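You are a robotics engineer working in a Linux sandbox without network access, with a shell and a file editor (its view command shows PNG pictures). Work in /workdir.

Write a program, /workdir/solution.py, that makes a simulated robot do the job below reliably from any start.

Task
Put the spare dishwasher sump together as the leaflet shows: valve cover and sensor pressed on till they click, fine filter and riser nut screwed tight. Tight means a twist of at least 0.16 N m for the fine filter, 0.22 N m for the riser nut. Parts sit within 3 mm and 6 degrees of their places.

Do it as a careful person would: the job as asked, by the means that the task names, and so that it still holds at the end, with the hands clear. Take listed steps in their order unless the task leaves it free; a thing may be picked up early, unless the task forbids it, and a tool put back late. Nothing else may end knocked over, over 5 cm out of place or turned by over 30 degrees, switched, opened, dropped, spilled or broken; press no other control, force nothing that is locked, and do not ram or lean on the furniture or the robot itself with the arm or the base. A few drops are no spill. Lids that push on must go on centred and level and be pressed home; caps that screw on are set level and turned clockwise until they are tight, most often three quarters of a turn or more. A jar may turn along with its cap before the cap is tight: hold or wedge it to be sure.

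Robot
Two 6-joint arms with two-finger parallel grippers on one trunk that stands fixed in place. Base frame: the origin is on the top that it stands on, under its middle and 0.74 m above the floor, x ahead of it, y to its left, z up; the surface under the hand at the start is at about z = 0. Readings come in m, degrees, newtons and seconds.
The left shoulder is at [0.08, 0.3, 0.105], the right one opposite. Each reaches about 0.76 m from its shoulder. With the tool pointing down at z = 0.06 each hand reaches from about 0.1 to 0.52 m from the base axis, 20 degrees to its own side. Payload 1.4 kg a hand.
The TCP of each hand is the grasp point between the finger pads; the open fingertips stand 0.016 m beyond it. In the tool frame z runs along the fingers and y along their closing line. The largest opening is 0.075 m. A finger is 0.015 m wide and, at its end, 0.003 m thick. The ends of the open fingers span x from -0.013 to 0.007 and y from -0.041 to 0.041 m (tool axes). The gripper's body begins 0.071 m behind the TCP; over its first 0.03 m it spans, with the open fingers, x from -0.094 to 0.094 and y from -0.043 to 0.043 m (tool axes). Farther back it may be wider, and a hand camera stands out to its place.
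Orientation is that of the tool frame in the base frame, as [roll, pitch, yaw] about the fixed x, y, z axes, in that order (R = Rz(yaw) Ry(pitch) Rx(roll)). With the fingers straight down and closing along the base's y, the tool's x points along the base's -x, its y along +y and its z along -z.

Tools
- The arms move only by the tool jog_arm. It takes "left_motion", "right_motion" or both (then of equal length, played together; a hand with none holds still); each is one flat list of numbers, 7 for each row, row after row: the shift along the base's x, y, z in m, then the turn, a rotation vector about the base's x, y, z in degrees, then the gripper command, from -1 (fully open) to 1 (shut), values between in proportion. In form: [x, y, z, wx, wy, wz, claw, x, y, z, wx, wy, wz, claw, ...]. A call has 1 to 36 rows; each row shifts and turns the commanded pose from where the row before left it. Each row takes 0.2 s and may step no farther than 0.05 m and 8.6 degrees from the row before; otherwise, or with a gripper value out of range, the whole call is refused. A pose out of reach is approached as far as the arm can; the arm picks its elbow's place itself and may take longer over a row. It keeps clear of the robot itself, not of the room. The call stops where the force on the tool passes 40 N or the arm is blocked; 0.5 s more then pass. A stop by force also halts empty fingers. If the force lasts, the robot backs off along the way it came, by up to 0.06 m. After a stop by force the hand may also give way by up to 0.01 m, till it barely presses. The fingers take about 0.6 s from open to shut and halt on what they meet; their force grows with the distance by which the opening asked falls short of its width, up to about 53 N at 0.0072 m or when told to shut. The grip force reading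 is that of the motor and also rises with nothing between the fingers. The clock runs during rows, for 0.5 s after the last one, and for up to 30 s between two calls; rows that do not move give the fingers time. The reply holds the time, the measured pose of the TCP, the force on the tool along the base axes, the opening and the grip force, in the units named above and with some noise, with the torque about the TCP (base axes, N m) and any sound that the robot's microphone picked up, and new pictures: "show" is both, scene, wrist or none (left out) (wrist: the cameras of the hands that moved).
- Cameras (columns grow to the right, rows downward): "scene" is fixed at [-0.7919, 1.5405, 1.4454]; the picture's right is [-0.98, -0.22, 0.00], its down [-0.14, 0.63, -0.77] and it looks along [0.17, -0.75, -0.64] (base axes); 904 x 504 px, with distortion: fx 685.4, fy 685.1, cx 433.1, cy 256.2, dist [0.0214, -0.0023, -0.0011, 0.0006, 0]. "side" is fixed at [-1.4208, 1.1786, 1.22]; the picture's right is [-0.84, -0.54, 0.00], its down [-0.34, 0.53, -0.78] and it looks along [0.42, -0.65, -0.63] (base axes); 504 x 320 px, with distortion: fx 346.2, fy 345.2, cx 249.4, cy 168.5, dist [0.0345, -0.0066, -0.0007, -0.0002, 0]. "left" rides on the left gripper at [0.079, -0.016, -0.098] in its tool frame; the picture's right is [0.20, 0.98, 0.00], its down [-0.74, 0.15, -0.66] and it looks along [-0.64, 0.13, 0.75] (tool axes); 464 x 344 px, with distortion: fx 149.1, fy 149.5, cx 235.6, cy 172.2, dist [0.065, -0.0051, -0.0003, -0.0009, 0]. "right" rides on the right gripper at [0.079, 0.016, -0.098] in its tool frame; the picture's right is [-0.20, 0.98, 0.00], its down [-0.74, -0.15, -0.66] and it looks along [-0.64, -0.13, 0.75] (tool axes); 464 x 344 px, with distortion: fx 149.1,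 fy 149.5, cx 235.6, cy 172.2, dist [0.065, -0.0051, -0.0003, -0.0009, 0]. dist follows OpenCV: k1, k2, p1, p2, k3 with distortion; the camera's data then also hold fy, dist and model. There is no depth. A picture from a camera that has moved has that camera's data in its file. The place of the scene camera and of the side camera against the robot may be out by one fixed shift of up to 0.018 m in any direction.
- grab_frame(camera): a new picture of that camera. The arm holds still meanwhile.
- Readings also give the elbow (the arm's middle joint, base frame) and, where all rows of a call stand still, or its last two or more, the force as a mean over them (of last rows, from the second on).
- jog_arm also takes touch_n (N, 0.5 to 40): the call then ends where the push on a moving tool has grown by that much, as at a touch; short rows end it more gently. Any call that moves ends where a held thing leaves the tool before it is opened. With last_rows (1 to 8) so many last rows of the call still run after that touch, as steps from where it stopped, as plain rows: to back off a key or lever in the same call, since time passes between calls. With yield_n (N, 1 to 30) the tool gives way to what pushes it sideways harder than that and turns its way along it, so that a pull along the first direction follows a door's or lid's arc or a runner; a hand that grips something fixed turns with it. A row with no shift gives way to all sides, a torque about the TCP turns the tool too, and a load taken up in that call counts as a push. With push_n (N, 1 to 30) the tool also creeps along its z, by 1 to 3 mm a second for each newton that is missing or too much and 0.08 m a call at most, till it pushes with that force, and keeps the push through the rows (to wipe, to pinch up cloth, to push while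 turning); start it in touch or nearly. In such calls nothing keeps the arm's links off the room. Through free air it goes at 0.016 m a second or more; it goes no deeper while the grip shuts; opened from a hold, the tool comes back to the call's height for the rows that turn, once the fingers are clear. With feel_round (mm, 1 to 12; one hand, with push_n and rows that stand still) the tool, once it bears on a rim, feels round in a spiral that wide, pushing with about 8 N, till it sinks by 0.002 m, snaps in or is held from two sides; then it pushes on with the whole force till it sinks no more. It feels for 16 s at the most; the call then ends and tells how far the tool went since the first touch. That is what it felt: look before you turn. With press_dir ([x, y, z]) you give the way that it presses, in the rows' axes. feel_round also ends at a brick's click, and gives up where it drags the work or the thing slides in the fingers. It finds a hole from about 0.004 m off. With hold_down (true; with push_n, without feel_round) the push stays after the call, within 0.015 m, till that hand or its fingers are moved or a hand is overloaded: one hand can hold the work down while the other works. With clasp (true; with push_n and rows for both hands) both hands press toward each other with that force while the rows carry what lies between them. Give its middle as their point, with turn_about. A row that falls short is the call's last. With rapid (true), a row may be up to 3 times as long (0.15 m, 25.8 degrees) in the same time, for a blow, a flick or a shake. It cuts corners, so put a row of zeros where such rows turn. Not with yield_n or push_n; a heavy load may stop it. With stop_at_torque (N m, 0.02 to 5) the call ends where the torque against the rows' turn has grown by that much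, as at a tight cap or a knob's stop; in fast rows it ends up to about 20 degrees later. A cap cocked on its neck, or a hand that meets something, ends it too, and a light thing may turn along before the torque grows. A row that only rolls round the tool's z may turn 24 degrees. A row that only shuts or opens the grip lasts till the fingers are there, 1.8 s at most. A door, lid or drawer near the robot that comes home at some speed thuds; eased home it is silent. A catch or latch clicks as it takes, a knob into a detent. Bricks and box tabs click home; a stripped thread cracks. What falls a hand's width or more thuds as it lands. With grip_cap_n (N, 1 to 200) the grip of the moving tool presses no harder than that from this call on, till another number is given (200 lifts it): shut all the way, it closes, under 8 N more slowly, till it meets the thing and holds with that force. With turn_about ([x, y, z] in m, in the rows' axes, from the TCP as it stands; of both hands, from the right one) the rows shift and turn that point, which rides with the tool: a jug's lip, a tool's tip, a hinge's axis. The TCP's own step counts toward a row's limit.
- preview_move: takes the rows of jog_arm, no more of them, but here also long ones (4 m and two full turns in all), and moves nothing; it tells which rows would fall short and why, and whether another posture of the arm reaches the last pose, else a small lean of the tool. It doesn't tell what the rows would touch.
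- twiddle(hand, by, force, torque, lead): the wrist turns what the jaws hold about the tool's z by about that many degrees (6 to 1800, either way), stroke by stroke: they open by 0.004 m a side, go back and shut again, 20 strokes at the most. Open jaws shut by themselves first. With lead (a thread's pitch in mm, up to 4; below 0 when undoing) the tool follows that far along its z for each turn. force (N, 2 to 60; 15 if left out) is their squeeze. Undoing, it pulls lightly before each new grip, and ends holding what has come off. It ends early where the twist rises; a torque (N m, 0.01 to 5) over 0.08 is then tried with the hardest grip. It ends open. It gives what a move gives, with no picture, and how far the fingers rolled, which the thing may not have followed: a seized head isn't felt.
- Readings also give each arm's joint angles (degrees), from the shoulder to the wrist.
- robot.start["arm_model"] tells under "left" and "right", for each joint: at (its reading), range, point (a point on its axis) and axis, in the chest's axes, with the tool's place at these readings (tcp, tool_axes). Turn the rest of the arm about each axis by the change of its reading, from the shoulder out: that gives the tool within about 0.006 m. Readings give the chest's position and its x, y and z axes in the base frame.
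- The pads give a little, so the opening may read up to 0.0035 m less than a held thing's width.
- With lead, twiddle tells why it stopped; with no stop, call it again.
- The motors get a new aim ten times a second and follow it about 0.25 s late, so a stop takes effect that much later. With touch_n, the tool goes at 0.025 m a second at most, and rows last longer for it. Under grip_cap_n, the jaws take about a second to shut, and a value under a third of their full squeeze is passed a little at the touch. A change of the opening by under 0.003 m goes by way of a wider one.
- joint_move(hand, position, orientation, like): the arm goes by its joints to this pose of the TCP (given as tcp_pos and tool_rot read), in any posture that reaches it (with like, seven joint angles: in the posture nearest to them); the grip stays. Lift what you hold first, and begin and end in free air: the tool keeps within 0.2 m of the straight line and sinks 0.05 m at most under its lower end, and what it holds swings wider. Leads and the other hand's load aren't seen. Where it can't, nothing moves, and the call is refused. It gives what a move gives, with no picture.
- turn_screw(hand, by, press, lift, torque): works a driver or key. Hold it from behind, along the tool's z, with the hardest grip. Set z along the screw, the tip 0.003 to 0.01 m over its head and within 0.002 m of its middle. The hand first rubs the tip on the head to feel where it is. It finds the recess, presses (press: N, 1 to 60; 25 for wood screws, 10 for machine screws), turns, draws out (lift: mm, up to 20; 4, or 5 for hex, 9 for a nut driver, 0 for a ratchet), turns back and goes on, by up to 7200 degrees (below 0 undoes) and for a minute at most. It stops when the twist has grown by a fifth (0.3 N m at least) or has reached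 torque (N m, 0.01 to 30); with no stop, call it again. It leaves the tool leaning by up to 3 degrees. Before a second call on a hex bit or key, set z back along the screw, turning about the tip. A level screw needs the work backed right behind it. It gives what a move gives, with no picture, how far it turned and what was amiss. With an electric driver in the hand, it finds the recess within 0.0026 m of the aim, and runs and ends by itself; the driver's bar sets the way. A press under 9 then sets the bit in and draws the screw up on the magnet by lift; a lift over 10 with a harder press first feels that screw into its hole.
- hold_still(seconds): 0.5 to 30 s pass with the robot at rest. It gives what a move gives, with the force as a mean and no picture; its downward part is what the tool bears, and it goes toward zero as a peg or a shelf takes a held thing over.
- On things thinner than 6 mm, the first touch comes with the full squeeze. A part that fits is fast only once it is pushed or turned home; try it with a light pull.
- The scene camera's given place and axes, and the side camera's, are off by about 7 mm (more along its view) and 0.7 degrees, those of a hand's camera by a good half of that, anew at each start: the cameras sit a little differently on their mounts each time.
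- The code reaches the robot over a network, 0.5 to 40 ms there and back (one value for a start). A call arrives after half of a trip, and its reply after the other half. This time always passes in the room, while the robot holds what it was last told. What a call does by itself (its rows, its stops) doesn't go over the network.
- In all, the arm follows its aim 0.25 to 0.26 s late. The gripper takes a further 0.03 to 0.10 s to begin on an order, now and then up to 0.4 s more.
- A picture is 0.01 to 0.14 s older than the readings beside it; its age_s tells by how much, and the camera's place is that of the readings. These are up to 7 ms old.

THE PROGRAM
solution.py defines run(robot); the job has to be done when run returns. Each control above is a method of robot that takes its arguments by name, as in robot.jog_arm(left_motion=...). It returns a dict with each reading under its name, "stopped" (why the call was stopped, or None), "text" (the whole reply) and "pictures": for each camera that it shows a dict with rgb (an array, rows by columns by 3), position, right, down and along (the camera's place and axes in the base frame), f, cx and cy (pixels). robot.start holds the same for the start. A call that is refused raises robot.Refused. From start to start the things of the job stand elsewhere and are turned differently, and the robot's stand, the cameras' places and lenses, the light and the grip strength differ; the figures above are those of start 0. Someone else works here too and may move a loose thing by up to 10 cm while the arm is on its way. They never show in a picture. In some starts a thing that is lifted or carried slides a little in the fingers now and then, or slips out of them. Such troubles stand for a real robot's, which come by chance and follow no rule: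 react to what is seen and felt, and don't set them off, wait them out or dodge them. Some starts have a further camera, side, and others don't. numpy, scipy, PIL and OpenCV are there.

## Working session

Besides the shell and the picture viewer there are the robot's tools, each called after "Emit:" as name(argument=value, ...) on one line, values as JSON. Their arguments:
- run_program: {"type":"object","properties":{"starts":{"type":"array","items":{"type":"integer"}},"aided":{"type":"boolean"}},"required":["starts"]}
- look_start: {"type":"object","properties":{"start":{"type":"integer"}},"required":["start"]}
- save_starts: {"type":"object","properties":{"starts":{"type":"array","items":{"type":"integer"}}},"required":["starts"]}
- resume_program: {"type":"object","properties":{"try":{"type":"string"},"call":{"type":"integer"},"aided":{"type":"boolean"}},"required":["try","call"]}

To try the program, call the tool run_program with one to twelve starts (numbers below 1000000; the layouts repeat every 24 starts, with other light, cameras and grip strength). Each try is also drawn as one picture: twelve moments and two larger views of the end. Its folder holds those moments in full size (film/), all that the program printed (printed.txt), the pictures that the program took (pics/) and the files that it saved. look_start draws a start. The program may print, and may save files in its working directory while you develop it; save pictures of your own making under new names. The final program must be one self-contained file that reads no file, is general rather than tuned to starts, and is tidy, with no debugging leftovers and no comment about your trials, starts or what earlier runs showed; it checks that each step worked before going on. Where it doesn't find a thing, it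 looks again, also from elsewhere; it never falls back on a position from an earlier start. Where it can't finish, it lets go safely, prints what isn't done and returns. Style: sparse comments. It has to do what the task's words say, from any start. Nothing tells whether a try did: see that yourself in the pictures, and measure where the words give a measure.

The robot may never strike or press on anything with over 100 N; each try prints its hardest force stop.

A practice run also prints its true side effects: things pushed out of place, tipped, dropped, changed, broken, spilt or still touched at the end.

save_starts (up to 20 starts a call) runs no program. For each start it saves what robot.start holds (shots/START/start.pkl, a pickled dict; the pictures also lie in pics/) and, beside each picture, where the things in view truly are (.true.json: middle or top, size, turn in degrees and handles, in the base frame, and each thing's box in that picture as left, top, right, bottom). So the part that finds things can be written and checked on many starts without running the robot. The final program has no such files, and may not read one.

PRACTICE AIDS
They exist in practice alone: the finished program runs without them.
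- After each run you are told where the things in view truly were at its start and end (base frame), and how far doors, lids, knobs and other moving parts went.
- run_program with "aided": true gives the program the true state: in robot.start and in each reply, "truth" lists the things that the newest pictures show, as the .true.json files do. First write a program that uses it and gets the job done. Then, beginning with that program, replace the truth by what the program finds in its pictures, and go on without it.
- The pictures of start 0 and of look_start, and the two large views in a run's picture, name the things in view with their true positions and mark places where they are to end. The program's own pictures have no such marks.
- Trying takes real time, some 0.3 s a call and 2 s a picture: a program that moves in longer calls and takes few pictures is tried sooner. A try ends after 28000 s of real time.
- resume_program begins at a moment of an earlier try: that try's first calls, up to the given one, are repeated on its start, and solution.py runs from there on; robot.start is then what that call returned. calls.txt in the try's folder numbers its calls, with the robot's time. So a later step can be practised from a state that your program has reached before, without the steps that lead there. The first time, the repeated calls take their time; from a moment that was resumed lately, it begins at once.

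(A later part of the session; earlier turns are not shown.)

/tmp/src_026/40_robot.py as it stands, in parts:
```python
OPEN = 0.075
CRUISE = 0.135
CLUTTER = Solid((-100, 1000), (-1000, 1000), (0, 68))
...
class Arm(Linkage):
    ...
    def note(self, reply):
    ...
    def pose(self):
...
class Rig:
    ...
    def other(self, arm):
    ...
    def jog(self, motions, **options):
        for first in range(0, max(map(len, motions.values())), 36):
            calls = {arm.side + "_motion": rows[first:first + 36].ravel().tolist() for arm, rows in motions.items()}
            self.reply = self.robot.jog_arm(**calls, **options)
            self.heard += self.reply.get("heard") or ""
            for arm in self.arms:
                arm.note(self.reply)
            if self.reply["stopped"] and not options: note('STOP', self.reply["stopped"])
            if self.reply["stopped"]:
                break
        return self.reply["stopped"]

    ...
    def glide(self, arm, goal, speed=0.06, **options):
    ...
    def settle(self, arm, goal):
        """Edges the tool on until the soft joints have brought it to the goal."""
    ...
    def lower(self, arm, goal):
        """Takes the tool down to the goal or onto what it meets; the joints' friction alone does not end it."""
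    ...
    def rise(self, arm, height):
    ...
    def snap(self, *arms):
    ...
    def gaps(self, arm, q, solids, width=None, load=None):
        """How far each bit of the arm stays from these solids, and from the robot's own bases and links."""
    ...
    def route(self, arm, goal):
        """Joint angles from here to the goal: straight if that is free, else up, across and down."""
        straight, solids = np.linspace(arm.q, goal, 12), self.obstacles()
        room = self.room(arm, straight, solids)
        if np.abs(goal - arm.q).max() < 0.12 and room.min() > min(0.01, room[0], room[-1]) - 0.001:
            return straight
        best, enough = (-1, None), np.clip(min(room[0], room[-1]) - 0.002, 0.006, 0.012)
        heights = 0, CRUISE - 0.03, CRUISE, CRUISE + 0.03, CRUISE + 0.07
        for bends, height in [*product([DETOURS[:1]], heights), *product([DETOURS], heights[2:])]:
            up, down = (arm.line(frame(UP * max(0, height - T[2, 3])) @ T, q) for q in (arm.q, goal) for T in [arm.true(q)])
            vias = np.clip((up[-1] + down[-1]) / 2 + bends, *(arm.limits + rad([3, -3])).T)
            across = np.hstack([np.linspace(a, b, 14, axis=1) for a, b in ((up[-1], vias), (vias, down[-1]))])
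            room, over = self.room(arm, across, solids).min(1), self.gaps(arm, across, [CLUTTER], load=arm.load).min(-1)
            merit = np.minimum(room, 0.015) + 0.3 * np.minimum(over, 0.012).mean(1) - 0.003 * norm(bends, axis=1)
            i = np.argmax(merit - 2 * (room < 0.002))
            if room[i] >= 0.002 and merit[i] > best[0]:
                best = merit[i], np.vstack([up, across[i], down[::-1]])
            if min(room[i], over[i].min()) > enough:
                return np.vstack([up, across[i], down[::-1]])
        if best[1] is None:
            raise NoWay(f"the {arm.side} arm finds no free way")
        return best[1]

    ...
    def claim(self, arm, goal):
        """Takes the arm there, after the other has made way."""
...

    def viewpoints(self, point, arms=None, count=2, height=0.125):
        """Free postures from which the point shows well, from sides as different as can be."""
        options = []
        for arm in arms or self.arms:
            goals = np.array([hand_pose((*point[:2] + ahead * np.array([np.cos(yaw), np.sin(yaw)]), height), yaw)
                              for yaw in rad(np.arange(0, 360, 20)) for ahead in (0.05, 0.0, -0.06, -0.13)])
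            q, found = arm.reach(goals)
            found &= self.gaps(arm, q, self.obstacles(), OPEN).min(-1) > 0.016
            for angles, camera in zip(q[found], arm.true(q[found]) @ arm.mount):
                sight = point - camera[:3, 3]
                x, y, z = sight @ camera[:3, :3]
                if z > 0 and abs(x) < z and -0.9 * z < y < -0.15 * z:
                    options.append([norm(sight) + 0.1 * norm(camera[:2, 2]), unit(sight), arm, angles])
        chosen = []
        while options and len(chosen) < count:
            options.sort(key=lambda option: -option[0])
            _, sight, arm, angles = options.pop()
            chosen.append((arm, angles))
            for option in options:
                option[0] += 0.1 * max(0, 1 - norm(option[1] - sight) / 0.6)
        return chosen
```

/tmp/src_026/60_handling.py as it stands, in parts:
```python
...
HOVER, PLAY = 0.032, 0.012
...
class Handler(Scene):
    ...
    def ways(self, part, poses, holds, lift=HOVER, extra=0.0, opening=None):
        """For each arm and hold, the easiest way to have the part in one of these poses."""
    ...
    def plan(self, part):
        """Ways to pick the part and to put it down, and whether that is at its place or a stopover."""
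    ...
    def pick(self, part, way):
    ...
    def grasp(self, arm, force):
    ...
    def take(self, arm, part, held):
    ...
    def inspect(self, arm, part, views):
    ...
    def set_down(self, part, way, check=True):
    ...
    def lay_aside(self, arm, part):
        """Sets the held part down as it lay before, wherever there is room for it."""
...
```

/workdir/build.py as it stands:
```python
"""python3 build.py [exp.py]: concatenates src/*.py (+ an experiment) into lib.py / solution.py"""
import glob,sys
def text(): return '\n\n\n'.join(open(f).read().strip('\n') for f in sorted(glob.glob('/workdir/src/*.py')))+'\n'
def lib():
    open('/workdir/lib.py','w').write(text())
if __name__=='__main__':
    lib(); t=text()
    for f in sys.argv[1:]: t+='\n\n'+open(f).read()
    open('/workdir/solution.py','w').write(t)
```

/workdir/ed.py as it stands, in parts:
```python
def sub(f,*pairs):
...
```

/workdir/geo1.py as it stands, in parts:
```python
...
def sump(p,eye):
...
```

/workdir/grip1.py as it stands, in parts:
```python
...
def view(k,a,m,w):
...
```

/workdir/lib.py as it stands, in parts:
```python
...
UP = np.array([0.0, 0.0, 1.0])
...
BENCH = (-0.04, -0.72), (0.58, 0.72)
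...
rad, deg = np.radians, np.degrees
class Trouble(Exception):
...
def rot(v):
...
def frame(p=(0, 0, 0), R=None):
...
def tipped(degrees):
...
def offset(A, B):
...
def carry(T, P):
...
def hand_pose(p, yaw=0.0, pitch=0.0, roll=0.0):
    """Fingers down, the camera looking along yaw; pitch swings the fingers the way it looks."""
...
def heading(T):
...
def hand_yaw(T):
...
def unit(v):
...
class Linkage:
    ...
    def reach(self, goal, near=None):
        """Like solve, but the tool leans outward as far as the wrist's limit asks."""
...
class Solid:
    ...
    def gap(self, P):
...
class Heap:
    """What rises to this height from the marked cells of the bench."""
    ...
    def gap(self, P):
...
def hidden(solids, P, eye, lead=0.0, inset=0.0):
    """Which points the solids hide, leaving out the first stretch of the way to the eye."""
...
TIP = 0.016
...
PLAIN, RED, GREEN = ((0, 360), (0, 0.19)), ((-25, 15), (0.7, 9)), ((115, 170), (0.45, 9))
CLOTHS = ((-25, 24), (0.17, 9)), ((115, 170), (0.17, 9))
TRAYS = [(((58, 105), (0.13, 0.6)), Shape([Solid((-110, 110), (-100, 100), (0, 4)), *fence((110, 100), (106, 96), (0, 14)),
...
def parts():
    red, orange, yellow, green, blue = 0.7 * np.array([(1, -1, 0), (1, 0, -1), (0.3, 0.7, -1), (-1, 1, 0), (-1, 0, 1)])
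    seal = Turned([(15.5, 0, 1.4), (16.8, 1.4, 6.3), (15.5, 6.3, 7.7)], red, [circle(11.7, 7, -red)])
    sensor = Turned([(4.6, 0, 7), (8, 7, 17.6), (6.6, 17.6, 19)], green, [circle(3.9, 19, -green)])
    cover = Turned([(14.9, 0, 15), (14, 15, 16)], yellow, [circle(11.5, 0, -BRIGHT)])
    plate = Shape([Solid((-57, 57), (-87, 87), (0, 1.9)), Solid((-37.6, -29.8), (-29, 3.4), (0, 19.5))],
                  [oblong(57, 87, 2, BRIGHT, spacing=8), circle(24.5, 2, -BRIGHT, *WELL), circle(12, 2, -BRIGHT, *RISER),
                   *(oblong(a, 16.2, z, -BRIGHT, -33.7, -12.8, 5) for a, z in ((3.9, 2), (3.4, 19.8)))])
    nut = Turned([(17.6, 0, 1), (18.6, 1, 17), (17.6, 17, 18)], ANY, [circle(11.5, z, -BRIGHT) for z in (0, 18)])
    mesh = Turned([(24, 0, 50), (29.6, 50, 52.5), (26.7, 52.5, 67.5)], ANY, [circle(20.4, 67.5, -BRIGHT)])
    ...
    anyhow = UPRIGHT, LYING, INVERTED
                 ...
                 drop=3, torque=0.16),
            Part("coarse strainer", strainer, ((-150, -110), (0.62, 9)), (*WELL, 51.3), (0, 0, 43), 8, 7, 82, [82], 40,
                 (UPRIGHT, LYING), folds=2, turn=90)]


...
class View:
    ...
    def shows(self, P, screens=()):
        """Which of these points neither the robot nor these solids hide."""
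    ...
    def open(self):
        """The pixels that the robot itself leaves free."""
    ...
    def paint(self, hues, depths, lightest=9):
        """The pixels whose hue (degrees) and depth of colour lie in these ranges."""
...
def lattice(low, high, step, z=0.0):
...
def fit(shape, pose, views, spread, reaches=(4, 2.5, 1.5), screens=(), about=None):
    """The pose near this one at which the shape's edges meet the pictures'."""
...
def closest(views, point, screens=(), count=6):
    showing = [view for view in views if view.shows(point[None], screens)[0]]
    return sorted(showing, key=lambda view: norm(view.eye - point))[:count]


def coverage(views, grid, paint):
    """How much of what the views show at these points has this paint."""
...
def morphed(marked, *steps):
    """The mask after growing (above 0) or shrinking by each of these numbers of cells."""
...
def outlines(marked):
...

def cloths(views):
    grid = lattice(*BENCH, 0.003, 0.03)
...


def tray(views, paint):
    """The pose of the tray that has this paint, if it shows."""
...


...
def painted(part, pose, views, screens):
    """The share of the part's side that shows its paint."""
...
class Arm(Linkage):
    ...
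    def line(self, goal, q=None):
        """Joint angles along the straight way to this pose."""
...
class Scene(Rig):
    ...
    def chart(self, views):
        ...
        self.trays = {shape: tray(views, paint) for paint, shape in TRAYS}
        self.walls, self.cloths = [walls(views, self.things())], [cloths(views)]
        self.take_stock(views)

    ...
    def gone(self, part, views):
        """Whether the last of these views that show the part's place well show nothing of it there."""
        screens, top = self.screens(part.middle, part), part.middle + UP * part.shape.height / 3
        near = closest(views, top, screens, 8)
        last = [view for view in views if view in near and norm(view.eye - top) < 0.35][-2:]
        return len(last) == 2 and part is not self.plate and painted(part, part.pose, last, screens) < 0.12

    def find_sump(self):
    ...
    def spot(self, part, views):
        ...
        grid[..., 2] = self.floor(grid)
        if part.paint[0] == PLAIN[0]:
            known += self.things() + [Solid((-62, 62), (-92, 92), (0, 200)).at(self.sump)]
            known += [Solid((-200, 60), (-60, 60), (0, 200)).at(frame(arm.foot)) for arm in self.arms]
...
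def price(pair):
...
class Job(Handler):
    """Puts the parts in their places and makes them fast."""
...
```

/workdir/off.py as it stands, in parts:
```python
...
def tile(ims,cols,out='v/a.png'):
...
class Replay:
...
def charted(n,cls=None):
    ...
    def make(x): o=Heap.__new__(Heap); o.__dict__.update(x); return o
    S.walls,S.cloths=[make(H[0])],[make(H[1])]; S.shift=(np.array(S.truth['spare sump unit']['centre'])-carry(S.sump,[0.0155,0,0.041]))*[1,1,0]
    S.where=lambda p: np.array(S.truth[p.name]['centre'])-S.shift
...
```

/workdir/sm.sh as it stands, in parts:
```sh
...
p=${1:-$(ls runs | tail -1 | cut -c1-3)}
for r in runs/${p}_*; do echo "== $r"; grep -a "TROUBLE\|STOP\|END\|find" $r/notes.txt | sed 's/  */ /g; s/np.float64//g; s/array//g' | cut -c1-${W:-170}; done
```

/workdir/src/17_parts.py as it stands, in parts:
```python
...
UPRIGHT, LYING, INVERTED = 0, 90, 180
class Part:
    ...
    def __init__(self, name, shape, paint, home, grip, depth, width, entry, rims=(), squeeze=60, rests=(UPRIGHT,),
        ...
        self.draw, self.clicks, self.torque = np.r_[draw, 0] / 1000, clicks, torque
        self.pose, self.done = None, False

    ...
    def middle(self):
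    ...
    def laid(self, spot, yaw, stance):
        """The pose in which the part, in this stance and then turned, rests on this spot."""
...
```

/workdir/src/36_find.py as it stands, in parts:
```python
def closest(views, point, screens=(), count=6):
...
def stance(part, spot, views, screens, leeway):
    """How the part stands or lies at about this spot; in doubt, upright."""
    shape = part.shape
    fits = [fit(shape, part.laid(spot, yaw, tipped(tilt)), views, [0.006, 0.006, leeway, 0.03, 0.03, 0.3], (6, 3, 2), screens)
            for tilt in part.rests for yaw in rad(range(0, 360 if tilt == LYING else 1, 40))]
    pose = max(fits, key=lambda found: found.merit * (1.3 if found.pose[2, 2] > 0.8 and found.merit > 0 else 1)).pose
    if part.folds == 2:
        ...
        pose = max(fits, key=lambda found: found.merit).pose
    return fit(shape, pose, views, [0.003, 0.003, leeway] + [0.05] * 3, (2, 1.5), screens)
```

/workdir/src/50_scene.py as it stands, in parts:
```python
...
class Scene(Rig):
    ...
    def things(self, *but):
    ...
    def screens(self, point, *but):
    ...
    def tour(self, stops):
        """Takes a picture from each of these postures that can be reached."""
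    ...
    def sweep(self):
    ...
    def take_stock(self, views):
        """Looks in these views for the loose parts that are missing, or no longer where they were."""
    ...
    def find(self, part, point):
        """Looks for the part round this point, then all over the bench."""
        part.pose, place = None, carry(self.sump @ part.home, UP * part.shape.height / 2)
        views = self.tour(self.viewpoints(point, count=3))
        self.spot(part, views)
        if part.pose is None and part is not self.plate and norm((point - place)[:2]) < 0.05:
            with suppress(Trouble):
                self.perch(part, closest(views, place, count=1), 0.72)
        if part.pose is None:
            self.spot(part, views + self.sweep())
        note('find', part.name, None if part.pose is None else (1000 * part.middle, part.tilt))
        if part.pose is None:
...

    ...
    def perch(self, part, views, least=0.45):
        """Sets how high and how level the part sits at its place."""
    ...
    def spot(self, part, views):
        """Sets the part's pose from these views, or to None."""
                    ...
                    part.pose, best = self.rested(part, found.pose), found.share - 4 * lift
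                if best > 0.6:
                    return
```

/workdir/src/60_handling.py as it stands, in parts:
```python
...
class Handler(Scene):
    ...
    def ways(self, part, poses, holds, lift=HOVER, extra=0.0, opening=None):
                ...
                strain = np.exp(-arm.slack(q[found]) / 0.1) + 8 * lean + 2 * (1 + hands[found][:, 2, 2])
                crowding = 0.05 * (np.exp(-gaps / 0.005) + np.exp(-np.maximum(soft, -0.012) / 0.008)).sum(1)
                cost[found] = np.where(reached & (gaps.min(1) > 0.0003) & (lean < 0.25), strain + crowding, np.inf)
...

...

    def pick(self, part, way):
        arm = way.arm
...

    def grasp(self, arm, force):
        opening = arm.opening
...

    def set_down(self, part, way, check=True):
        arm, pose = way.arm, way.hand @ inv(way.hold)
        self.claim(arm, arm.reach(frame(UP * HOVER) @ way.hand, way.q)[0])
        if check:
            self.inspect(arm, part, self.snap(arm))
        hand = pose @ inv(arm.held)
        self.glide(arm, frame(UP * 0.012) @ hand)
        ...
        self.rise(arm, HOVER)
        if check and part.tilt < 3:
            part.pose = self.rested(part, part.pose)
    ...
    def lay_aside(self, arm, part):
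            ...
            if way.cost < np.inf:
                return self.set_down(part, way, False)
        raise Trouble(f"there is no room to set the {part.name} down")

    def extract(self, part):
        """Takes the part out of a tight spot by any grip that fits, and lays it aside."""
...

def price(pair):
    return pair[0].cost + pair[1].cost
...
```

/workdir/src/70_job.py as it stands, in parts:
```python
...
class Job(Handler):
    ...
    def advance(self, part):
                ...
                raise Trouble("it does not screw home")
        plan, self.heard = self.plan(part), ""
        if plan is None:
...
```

View /workdir/v/a.png

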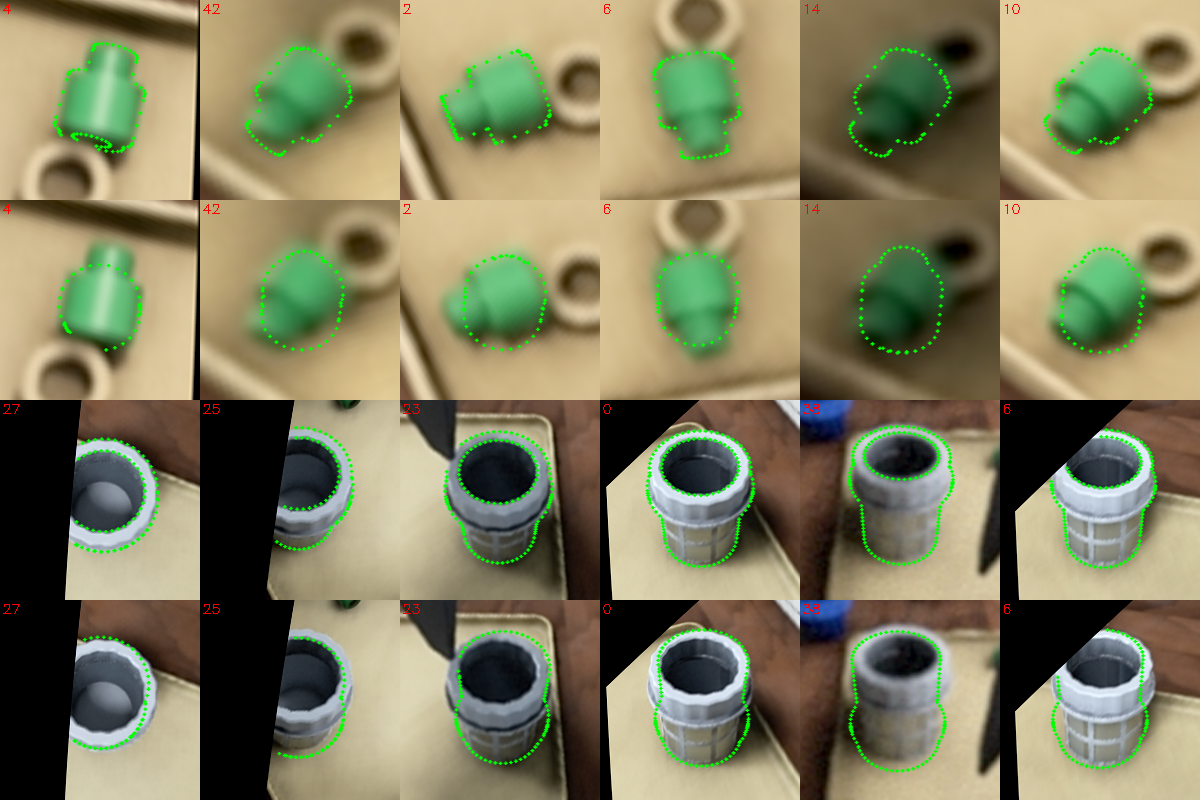

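```bash
cd /workdir; python3 - <<'E'
from ed import sub
sub('36_find.py','''    fits = [fit(shape, part.laid(spot, yaw, tipped(tilt)), views, [0.006, 0.006, leeway, 0.03, 0.03, 0.3], (6, 3, 2), screens)
            for tilt in part.rests for yaw in rad(range(0, 360 if tilt == LYING else 1, 40))]
''','''    fits = [fit(shape, part.laid(spot, yaw, tipped(tilt)), views, [0.006, 0.006, leeway, 0.03, 0.03, 0.3 * (tilt == LYING)],
                (6, 3, 2, 1.5), screens) for tilt in part.rests for yaw in rad(range(0, 360 if tilt == LYING else 1, 40))]
''',"[0.003, 0.003, leeway] + [0.05] * 3, (2, 1.5)","[0.003, 0.003, leeway, 0.05, 0.05, 0.03], (2, 1.5)")
sub('40_robot.py','''            room, over = self.room(arm, across, solids).min(1), self.gaps(arm, across, [CLUTTER], load=arm.load).min(-1)
''','''            room, over = self.room(arm, across, solids), self.gaps(arm, across, [CLUTTER], load=arm.load).min(-1)
            room = (room + np.maximum(0.004 - room[0, [0, -1]], 0) @ [fading, fading[::-1]]).min(1)
''','''        heights = 0, CRUISE - 0.03''','''        fading = np.clip(np.linspace(1.2, -4, 28), 0, 1)
        heights = 0, CRUISE - 0.03''',
"def viewpoints(self, point, arms=None, count=2, height=0.125):","def viewpoints(self, point, count=2, height=0.125, screens=()):","for arm in arms or self.arms:","for arm in self.arms:",
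"options.append([norm(sight) + 0.1 * norm(camera[:2, 2]), unit(sight), arm, angles])","blocked = hidden(screens, point[None], camera[:3, 3], 0.003)[0]\n                    options.append([norm(sight) + 0.1 * norm(camera[:2, 2]) + 0.2 * blocked, unit(sight), arm, angles])")
sub('50_scene.py','''        views = self.tour(self.viewpoints(point, count=3))
        self.spot(part, views)
        if part.pose is None and part is not self.plate and norm((point - place)[:2]) < 0.05:
            with suppress(Trouble):
                self.perch(part, closest(views, place, count=1), 0.72)
        if part.pose is None:
            self.spot(part, views + self.sweep())
''','''        views = self.tour(self.viewpoints(point, 3, screens=self.screens(point)))
        self.take_stock(views)
        if part.pose is None and part is not self.plate and norm((point - place)[:2]) < 0.05:
            with suppress(Trouble):
                self.perch(part, closest(views, place, count=1), 0.72)
        if any(other.pose is None for other in self.parts):
            self.take_stock(views + self.sweep())
''')
sub('17_parts.py',"self.pose, self.done = None, False","self.pose, self.unseen_at, self.done = None, np.zeros(3), False")
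s=open('src/60_handling.py').read()
a,b=s.index('    def pick'),s.index('    def grasp')
s=s[:a]+'''    def pick(self, part, way, slide=np.zeros(3)):
        """Takes the part this way, coming in and going out by the slide; tells whether it was still there."""
        arm, part.pose = way.arm, way.hand @ inv(way.hold)
        arm.opening = way.opening
        self.claim(arm, arm.reach(frame(slide + UP * HOVER) @ way.hand, way.q)[0])
        seen = fit(part.shape, part.pose, self.snap(arm), [0.004, 0.004, 0.0003, 0.002, 0.002, 0.03],
                   (6, 3, 1.5), self.screens(part.middle, part))
        note('hover', part.name, round(seen.share, 2), 1000 * offset(part.pose, seen.pose))
        if seen.share > 0.35:
            part.pose = seen.pose
        elif norm(part.middle - part.unseen_at) > 0.005:
            part.unseen_at = part.middle
            self.find(part, part.middle)
            return False
        hand = part.pose @ way.hold
        self.glide(arm, frame(slide + UP * 0.014) @ hand)
        self.settle(arm, frame(slide + UP * 0.014) @ hand)
        self.lower(arm, frame(slide) @ hand)
        note('down', 1000 * offset(arm.pose, hand))
        if offset(hand, arm.pose)[2] < 0.007 and slide.any():
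            self.glide(arm, hand, 0.025)
        self.settle(arm, hand)
        if offset(hand, arm.pose)[2] > 0.005:
            raise Trouble("the fingers came down on something")
        self.grasp(arm, part.squeeze)
        note('grip', arm.width, self.reply[arm.side + '_grip_force'], 1000 * offset(arm.pose, hand))
        if norm(offset(hand, arm.pose)[:2]) > 0.007:
            raise Trouble("the fingers caught something else")
        held = inv(arm.pose) @ part.pose
        held[1, 3] -= (held @ way.hold)[1, 3]
        arm.stance = part.pose[:3, :3]
        self.take(arm, part, held)
        if slide.any() and self.glide(arm, frame(slide + UP * 0.003) @ hand, 0.03) or self.rise(arm, HOVER):
            raise Trouble("it did not come along")
        return True

'''+s[b:]
a,b=s.index('    def extract'),s.index('def price')
s=s[:a]+'''    def covered(self, part):
        """Whether a cloth may hang over the part."""
        rim = carry(part.pose, part.shape.skin) * [1, 1, 0] + UP * (part.pose @ part.grip)[2, 3]
        return gap(self.cloths, rim).min() < 0.003

    def extract(self, part):
        """Takes the part out of a tight spot by any grip that fits, and lays it aside."""
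        skin, covered, options = carry(part.pose, part.shape.skin), self.covered(part), []
        levels = [max(skin[:, 2].min() + 0.0025, part.middle[2] - 0.004)]
        levels += [skin[:, 2].max() - 0.009] * (part.tilt < 20 and part.shape.height > 0.03)
        for yaw, play, level in product(heading(part.pose) + rad(range(0, 360, 15)), (0.005, 0.011), levels):
            (ahead, side, _), gripped = rot(UP * yaw).T, skin[skin[:, 2] > level]
            width, before, after = (np.ptp(gripped @ rot(UP * (yaw + turn))[:, 1]) for turn in (0, -0.1, 0.1))
            if width + play > OPEN:
                continue
            tip = part.middle * [1, 1, 0] + UP * (level + 0.004) + ((gripped - part.middle) @ side).max() * side - width / 2 * side
            holds = inv(part.pose) @ [hand_pose(tip, yaw, pitch) @ frame(UP * (0.004 - TIP)) for pitch in rad([0, -20, 20])]
            extra = 0.003 / play + max(0, 4 * (abs(after - before) + 2 * width - before - after) / width)
            ends = self.ways(part, part.pose[None], holds, extra=extra, opening=width + play)
            if not covered:
                options += [(way.cost, way, np.zeros(3)) for way in ends]
            for slide in np.outer([-0.03, -0.018, 0.018, 0.03] * bool(covered), ahead):
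                gain = (gap(self.cloths, skin + slide) - gap(self.cloths, skin)).mean() / norm(slide)
                if gain > 0.3 and gap(self.things(part), skin + slide + UP * 0.002).min() > 0.001:
                    starts = self.ways(part, (frame(slide) @ part.pose)[None], holds, opening=width + play)
                    options += [(end.cost + 2 * start.cost - 4 * gain, end, slide) for start, end in zip(starts, ends)]
        cost, way, slide = min(options, key=lambda option: option[0], default=(np.inf, None, None))
        if cost == np.inf:
            raise Trouble("no hand can take it from where it lies")
        note('extract', cost, way.opening, deg(hand_yaw(way.hand)), slide * 1000)
        if self.pick(part, way, slide):
            self.lay_aside(way.arm, part)


'''+s[b:]
open('src/60_handling.py','w').write(s)
sub('60_handling.py','''        if check:
            self.inspect(arm, part, self.snap(arm))
        hand = pose''','''        hand = pose''',"def set_down(self, part, way, check=True):","def set_down(self, part, way):",'''        if check and part.tilt < 3:''','''        if part.tilt < 3 and arm.stance[2, 2] > 0.99:''',"return self.set_down(part, way, False)","return self.set_down(part, way)",
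"np.exp(-np.maximum(soft, -0.012) / 0.008)).sum(1)","np.exp(-np.maximum(soft, -0.012) / 0.008)).sum(1) ")
sub('60_handling.py',".sum(1) \n",".sum(1)\n")
sub('70_job.py','plan, self.heard = self.plan(part), ""','plan, self.heard = None if self.covered(part) else self.plan(part), ""')
E
export OMP_NUM_THREADS=1 OPENBLAS_NUM_THREADS=1; (python3 t22.py $(seq 0 11) > /tmp/a.txt 2>&1 & sleep 3; python3 t22.py $(seq 12 23) > /tmp/b.txt 2>&1; wait); cat /tmp/a.txt /tmp/b.txt | cut -c1-200 | grep -v "trays 2$"
```

```text
4 025_start28 34 15s trays 2 sens:[-0. -1. -0.] tilt 93/90
5 024_start29 34 15s trays 2 filt(moved):BAD[ 65. -10.   0.] tilt 0/0 stra:NONE
9 025_start33 34 20s trays 2 sens:[-1.  1.  0.] tilt 180/180 stra(moved):NONE
10 025_start34 34 15s trays 2 filt(moved):[-5. -1.  0.] tilt 0/0
14 008_start38 34 15s trays 2 sens:[-5. -2. -0.] tilt 92/90
16 026_start40 34 15s trays 2 sens:BAD[ -50. -799.  -15.] tilt 89/90
17 008_start41 34 14s trays 2 sens:BAD[  86. -763.   -8.] tilt 90/0
20 026_start44 34 18s trays 2 sens:[-0. -0. -0.] tilt 93/90
```

```bash
cd /workdir; cat > t28.py <<'E'
from off import *
import lib; np.set_printoptions(precision=0)
lib.note=lambda *a: print('  ',*[round(x,2) if isinstance(x,float) else x for x in a])
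ims=[]
for n,k in eval(sys.argv[1]):
    S=charted(n); p=S.parts[k]; P=S.where(p); print(n,1000*P,'cloth gap',p.pose is not None and gap(S.cloths,p.middle)); S.spot(p,S.views); print('  gone',p.pose is not None and S.gone(p,S.views))
    g=lattice(P[:2]-0.15,P[:2]+0.15,0.001,P[2])[:300,:300]; c=coverage(S.views,g,p.paint); ims.append(cv2.cvtColor((255*c).astype(np.uint8),cv2.COLOR_GRAY2BGR))
    if p.pose is not None: print([(v.i,round(norm(v.eye-p.middle),2),round(painted(p,p.pose,[v],()),2)) for v in S.views if v.shows(p.middle[None]+0.02*UP,S.screens(p.middle,p))[0]])
tile(ims,4)
E
python3 t28.py "(16,2),(17,2),(5,7),(5,6),(9,7)" | sed 's/np.float64//g'
```

```text
16 [ 252. -123.   12.] cloth gap -0.012000000104308128
   spot water sensor 0 [ 254. -123.    4.] 0.58 0.95 0.08
   spot water sensor 0 [263. 711.   0.] 0.0 0.0 1.0
   spot water sensor 0 [296. 684.   0.] 0.24 0.09 -1.0
   spot water sensor 0 [311. 660.   0.] 0.01 0.0 -0.01
   spot water sensor 0.01 [266. 696.  10.] 0.0 0.0 1.0
   spot water sensor 0.01 [299. 672.  10.] 0.92 0.77 0.01
  gone False
[(10, (0.93), (0.83))]
17 [ 316. -393.   14.] cloth gap -0.024000000208616257
   spot water sensor 0 [ 317. -393.    4.] 0.56 0.79 1.0
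   spot water sensor 0 [242. 465.   0.] 0.0 0.0 1.0
   spot water sensor 0 [233. 375.   0.] 0.36 0.8 0.0
   spot water sensor 0 [272. 345.   0.] 0.31 0.14 -0.02
   spot water sensor 0.01 [230. 369.  10.] 0.86 0.68 0.0
  gone False
[(2, (0.26), (0.76)), (6, (0.34), (0.83)), (8, (0.23), (0.95)), (10, (0.63), (0.94)), (12, (0.29), (0.97)), (31, (0.33), (0.97))]
5 [85. 41. 25.] cloth gap False
   spot coarse strainer 0 [86. 39.  0.] 0.79 0.59 1.0
  gone True
[(14, (0.26), (0.96)), (14, (0.3), (0.8)), (16, (0.36), (0.83)), (16, (0.4), (0.55)), (36, (0.2), (0.1)), (40, (0.2), (0.13)), (44, (0.5), (0.74))]
5 [ 295. -119.   38.] cloth gap 0.15281397104263306
   spot fine filter 0 [ 230. -108.    4.] 0.75 0.94 1.0
  gone False
[(2, (0.23), (0.89)), (6, (0.22), (0.97)), (8, (0.49), (0.88)), (8, (0.32), (0.85)), (10, (0.39), (0.87)), (10, (0.24), (0.91)), (14, (0.23), (0.92)), (18, (0.26), (0.9)), (23, (0.24), (0.88)), (36, (0.23), (0.93)), (48, (0.27), (0.0))]
9 [292. -19.  29.] cloth gap False
   spot coarse strainer 0 [341. -96.   4.] 0.41 0.66 1.0
   spot coarse strainer 0 [293. -18.   4.] 0.23 0.2 1.0
   spot coarse strainer 0.01 [ 335. -102.   14.] 0.13 0.59 -0.01
   spot coarse strainer 0.01 [287. -15.  14.] 0.13 0.2 0.0
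   spot coarse strainer 0.03 [ 329. -111.   29.] 0.15 0.38 0.06
  gone False
```

```bash
cd /workdir; python3 - <<'E'
from ed import sub
s=open('src/36_find.py').read()
a,b=s.index('def cloths'),s.index('def tray')
s=s[:a]+'''def cloth(views, paint):
    dyed = morphed(coverage(views, lattice(*BENCH, 0.003, 0.03), paint) > 0.35, -1, 5, -4)
    broad = [line[..., ::-1].copy() for line in outlines(dyed) if cv2.contourArea(line) > 300]
    marked = cv2.drawContours(np.zeros(dyed.shape, np.uint8), broad, -1, 1, cv2.FILLED)
    return Heap(morphed(marked, 9, -9), 0.003, 0.055)


'''+s[b:]
open('src/36_find.py','w').write(s)
sub('36_find.py',"if view.shows(point[None], screens)[0]]","if norm(view.eye - point) < 0.5 and view.shows(point[None], screens)[0]]")
sub('17_parts.py',"CLOTHS = ((-25, 24), (0.17, 9)), ((115, 170), (0.17, 9))","CLOTHS = {RED: ((-25, 24), (0.17, 9)), GREEN: ((115, 170), (0.17, 9))}","(0.62, 9)","(0.5, 9)")
sub('50_scene.py',"[cloths(views)]","[cloth(views, paint) for paint in CLOTHS.values()]",
'''        """Whether the last of these views that show the part's place well show nothing of it there."""
        screens, top = self.screens(part.middle, part), part.middle + UP * part.shape.height / 3
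        near = closest(views, top, screens, 8)
        last = [view for view in views if view in near and norm(view.eye - top) < 0.35][-2:]
        return len(last) == 2 and part is not self.plate and painted(part, part.pose, last, screens) < 0.12
''','''        """Whether the last of these views that shows the part's place well shows nothing of it there."""
        screens, skin = self.screens(part.middle, part), carry(part.pose, part.shape.skin)
        clear = [view for view in views if norm(view.eye - part.middle) < 0.35 and view.shows(skin, screens).mean() > 0.7]
        return bool(clear) and part is not self.plate and painted(part, part.pose, clear[-1:], screens) < 0.1
''','''        if part.paint[0] == PLAIN[0]:
''','''        known += [heap for paint, heap in zip(CLOTHS, self.cloths) if paint is part.paint]
        if part.paint[0] == PLAIN[0]:
''')
sub('/workdir/off.py',"[make(H[1])]","[make(h) for h in H[1:]]")
E
export OMP_NUM_THREADS=1 OPENBLAS_NUM_THREADS=1; (python3 t22.py $(seq 0 11) > /tmp/a.txt 2>&1 & sleep 3; python3 t22.py $(seq 12 23) > /tmp/b.txt 2>&1; wait); cat /tmp/a.txt /tmp/b.txt | cut -c1-200 | grep -v "trays 2$"
cat > t30.py <<'E'
from off import *
import lib; np.set_printoptions(precision=0)
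class Done(Exception): pass
def pick(s,part,way,slide=np.zeros(3)): s.got=(way,slide); raise Done
Job.pick=pick
for n in map(int,sys.argv[1:]):
    S=charted(n); out=[]
    for p in S.parts:
        if p.pose is None: out.append(p.name.split()[1][:4]+':none'); continue
        t0=time.time(); cov=S.covered(p); plan=None if cov else S.plan(p); nm=p.name.split()[1][:4]
        if plan is None:
            try: S.extract(p)
            except Done: w,sl=S.got; out.append(f"{nm}:{'COV' if cov else 'EXTR'}({w.arm.side[0]} c{w.cost:.1f} o{1000*w.opening:.0f} yaw{deg(hand_yaw(w.hand)):.0f} p{deg(np.arcsin(w.hand[2,0])):.0f} {1000*sl[:2]} {time.time()-t0:.0f}s)")
            except Trouble as e: out.append(f'{nm}:IMPOSSIBLE')
        else: out.append(f"{nm}:{plan[0].arm.side[0]}{'' if plan[2] else '+'}{price(plan):.1f}")
        p.pose,p.done=S.sump@p.home,True
    print(n,*out,flush=True)
E
(python3 t30.py $(seq 0 11) > /tmp/a.txt 2>&1 & sleep 3; python3 t30.py $(seq 12 23) > /tmp/b.txt 2>&1; wait); cat /tmp/a.txt /tmp/b.txt | cut -c1-240
```

```text
4 025_start28 34 13s trays 2 sens:[-0. -1. -0.] tilt 93/90
5 024_start29 34 13s trays 2 filt(moved):NONE
9 025_start33 34 35s trays 2 sens:[-1.  1.  0.] tilt 180/180 stra(moved):NONE
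10 025_start34 34 16s trays 2 filt(moved):[-5. -1.  0.] tilt 0/0
14 008_start38 34 13s trays 2 sens:[-5. -2. -0.] tilt 92/90
16 026_start40 34 16s trays 2 sens:[-1. -0. -0.] tilt 86/90
17 008_start41 34 16s trays 2 sens:BAD[ -51. -766.    6.] tilt 90/0
20 026_start44 34 20s trays 2 sens:[-0. -0. -0.] tilt 93/90
0 seal:l0.8 ball:l0.8 sens:l0.5 cove:l0.8 plat:l0.4 nut:r+1.3 filt:r+0.6 stra:r+0.4
1 seal:l0.8 ball:l0.9 sens:l0.5 cove:l0.8 plat:l0.4 nut:l0.5 filt:r+0.3 stra:l+0.6
Traceback (most recent call last):
  File "/workdir/t30.py", line 12, in <module>
    try: S.extract(p)
         ~~~~~~~~~^^^
  File "/workdir/lib.py", line 1436, in extract
    levels += [skin[:, 2].max() - 0.009] * (part.tilt < 20 and part.shape.height > 0.03)
              ~~~~~~~~~~~~~~~~~~~~~~~~~~~^~~~~~~~~~~~~~~~~~~~~~~~~~~~~~~~~~~~~~~~~~~~~~~
TypeError: can't multiply sequence by non-int of type 'numpy.bool'
Traceback (most recent call last):
  File "/workdir/t30.py", line 12, in <module>
    try: S.extract(p)
         ~~~~~~~~~^^^
  File "/workdir/lib.py", line 1436, in extract
    levels += [skin[:, 2].max() - 0.009] * (part.tilt < 20 and part.shape.height > 0.03)
              ~~~~~~~~~~~~~~~~~~~~~~~~~~~^~~~~~~~~~~~~~~~~~~~~~~~~~~~~~~~~~~~~~~~~~~~~~~
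TypeError: can't multiply sequence by non-int of type 'numpy.bool'
```

```bash
cd /workdir; python3 - <<'E'
from ed import sub
sub('60_handling.py',"levels += [skin[:, 2].max() - 0.009] * (part.tilt < 20 and part.shape.height > 0.03)","if part.tilt < 20 and part.shape.height > 0.03:\n            levels.append(skin[:, 2].max() - 0.009)")
sub('50_scene.py',"if best > 0.6:","if best > 0.52:")
sub('36_find.py',"Heap(morphed(marked, 9, -9), 0.003, 0.055)","Heap(morphed(marked, 9, -8), 0.003, 0.055)")
E
python3 t28.py "(17,2),"| sed 's/np.float64//g'; export OMP_NUM_THREADS=1 OPENBLAS_NUM_THREADS=1; (python3 t22.py $(seq 0 11) > /tmp/a.txt 2>&1 & sleep 3; python3 t22.py $(seq 12 23) > /tmp/b.txt 2>&1; wait); cat /tmp/a.txt /tmp/b.txt | cut -c1-200 | grep "BAD\|NONE"
(python3 t30.py $(seq 0 11) > /tmp/a.txt 2>&1 & sleep 3; python3 t30.py $(seq 12 23) > /tmp/b.txt 2>&1; wait); cat /tmp/a.txt /tmp/b.txt | cut -c1-240
```

```text
17 [ 316. -393.   14.] cloth gap 0.006590699777007103
   spot water sensor 0 [ 317. -393.    4.] 0.56 0.79 1.0
  gone False
[(0, (0.36), (0.65)), (2, (0.3), (0.87)), (4, (0.35), (0.46)), (6, (0.38), (0.4)), (8, (0.78), (0.04)), (10, (0.67), (0.15)), (12, (0.35), (0.64)), (16, (0.69), (0.0)), (23, (0.32), (0.51)), (25, (0.22), (0.94)), (27, (0.3), (0.67)), (35, (0.36), (0.27)), (37, (0.24), (0.93)), (44, (0.39), (0.39))]
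5 024_start29 34 15s trays 2 filt(moved):NONE
9 025_start33 34 30s trays 2 sens:[-1.  1.  0.] tilt 180/180 stra(moved):NONE
0 seal:l0.8 ball:l0.8 sens:l0.5 cove:l0.8 plat:l0.4 nut:r+1.3 filt:r+0.6 stra:r+0.4
1 seal:l0.8 ball:l0.9 sens:l0.5 cove:l0.8 plat:l0.4 nut:l0.5 filt:r+0.3 stra:l+0.6
2 seal:l0.8 ball:r0.9 sens:l0.5 cove:l0.7 plat:l+0.5 nut:l0.5 filt:l0.2 stra:COV(r c1.1 o42 yaw95 p-0 [-2. 30.] 4s)
3 seal:l0.8 ball:l0.8 sens:r1.2 cove:r+1.5 plat:l0.2 nut:l0.5 filt:l0.4 stra:r+1.1
4 seal:l0.7 ball:l0.8 sens:EXTR(r c0.7 o31 yaw-19 p0 [0. 0.] 1s) cove:l0.7 plat:l+0.4 nut:r+1.6 filt:l1.0 stra:r+0.5
5 seal:l0.8 ball:r1.1 sens:r0.6 cove:r1.5 plat:l0.2 nut:l0.5 filt:none stra:r+0.3
6 seal:r0.8 ball:r0.8 sens:r0.5 cove:COV(r c6.2 o35 yaw75 p20 [ 8. 29.] 2s) plat:r0.5 nut:r0.5 filt:r0.2 stra:COV(r c1.3 o44 yaw-79 p-20 [-6. 29.] 4s)
7 seal:l0.8 ball:l0.9 sens:l0.5 cove:r+1.5 plat:IMPOSSIBLE nut:COV(r c1.4 o48 yaw120 p-0 [-15.  26.] 2s) filt:l0.7 stra:COV(r c1.0 o43 yaw73 p0 [ 9. 29.] 3s)
8 seal:l0.8 ball:l0.8 sens:r1.0 cove:l0.7 plat:l0.3 nut:l0.5 filt:r+0.2 stra:r+0.7
9 seal:l0.8 ball:l0.8 sens:r+4.7 cove:l0.7 plat:l0.2 nut:l0.5 filt:r+0.7 stra:none
10 seal:l0.8 ball:r0.8 sens:r0.5 cove:COV(r c8.4 o41 yaw75 p-0 [ 8. 29.] 2s) plat:l0.3 nut:r0.7 filt:r0.7 stra:r+0.5
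11 seal:l0.8 ball:l0.8 sens:l0.5 cove:r+1.5 plat:IMPOSSIBLE nut:r+1.4 filt:l0.2 stra:r+0.4
12 seal:l0.8 ball:l0.8 sens:l0.5 cove:l0.7 plat:COV(l c0.4 o27 yaw111 p0 [  7. -17.] 1s) nut:l0.6 filt:r+0.3 stra:r+0.4
13 seal:l0.8 ball:l0.8 sens:l0.5 cove:l0.7 plat:l0.2 nut:l+1.7 filt:l0.3 stra:COV(r c0.7 o61 yaw84 p0 [ 3. 30.] 4s)
14 seal:l0.8 ball:r1.1 sens:r+1.8 cove:r+1.5 plat:l0.8 nut:COV(r c3.2 o48 yaw120 p20 [-15.  26.] 2s) filt:l0.2 stra:l0.4
15 seal:l0.8 ball:r0.9 sens:r0.6 cove:r1.5 plat:l+0.4 nut:l0.6 filt:r+0.4 stra:r+0.5
16 seal:l0.8 ball:l0.8 sens:r+1.4 cove:r+1.5 plat:l0.3 nut:l0.5 filt:r+0.3 stra:r+0.4
17 seal:l0.8 ball:r1.0 sens:r0.5 cove:r0.7 plat:l+0.6 nut:r0.5 filt:r0.2 stra:COV(r c2.1 o39 yaw-65 p-20 [-13.  27.] 3s)
18 seal:l0.9 ball:l0.9 sens:l0.5 cove:l1.0 plat:COV(l c0.3 o19 yaw46 p0 [-21. -21.] 2s) nut:r1.5 filt:l0.3 stra:r+0.4
19 seal:l0.7 ball:l0.8 sens:l0.5 cove:l0.7 plat:l0.3 nut:l0.5 filt:l0.3 stra:r+0.5
20 seal:l0.7 ball:r1.1 sens:l+7.2 cove:r1.7 plat:l0.2 nut:l0.5 filt:r+0.2 stra:r+0.4
21 seal:l0.7 ball:l0.8 sens:r+1.0 cove:l0.7 plat:l+0.6 nut:r+1.4 filt:r+0.3 stra:l0.4
22 seal:l0.7 ball:l0.8 sens:r+0.9 cove:l0.7 plat:COV(l c0.4 o68 yaw-37 p0 [ 24. -18.] 0s) nut:COV(r c2.4 o48 yaw135 p20 [-21.  21.] 2s) filt:r+0.4 stra:l0.3
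23 seal:l0.8 ball:l0.9 sens:r+0.8 cove:l0.7 plat:l0.3 nut:l0.6 filt:l0.2 stra:l0.4
```

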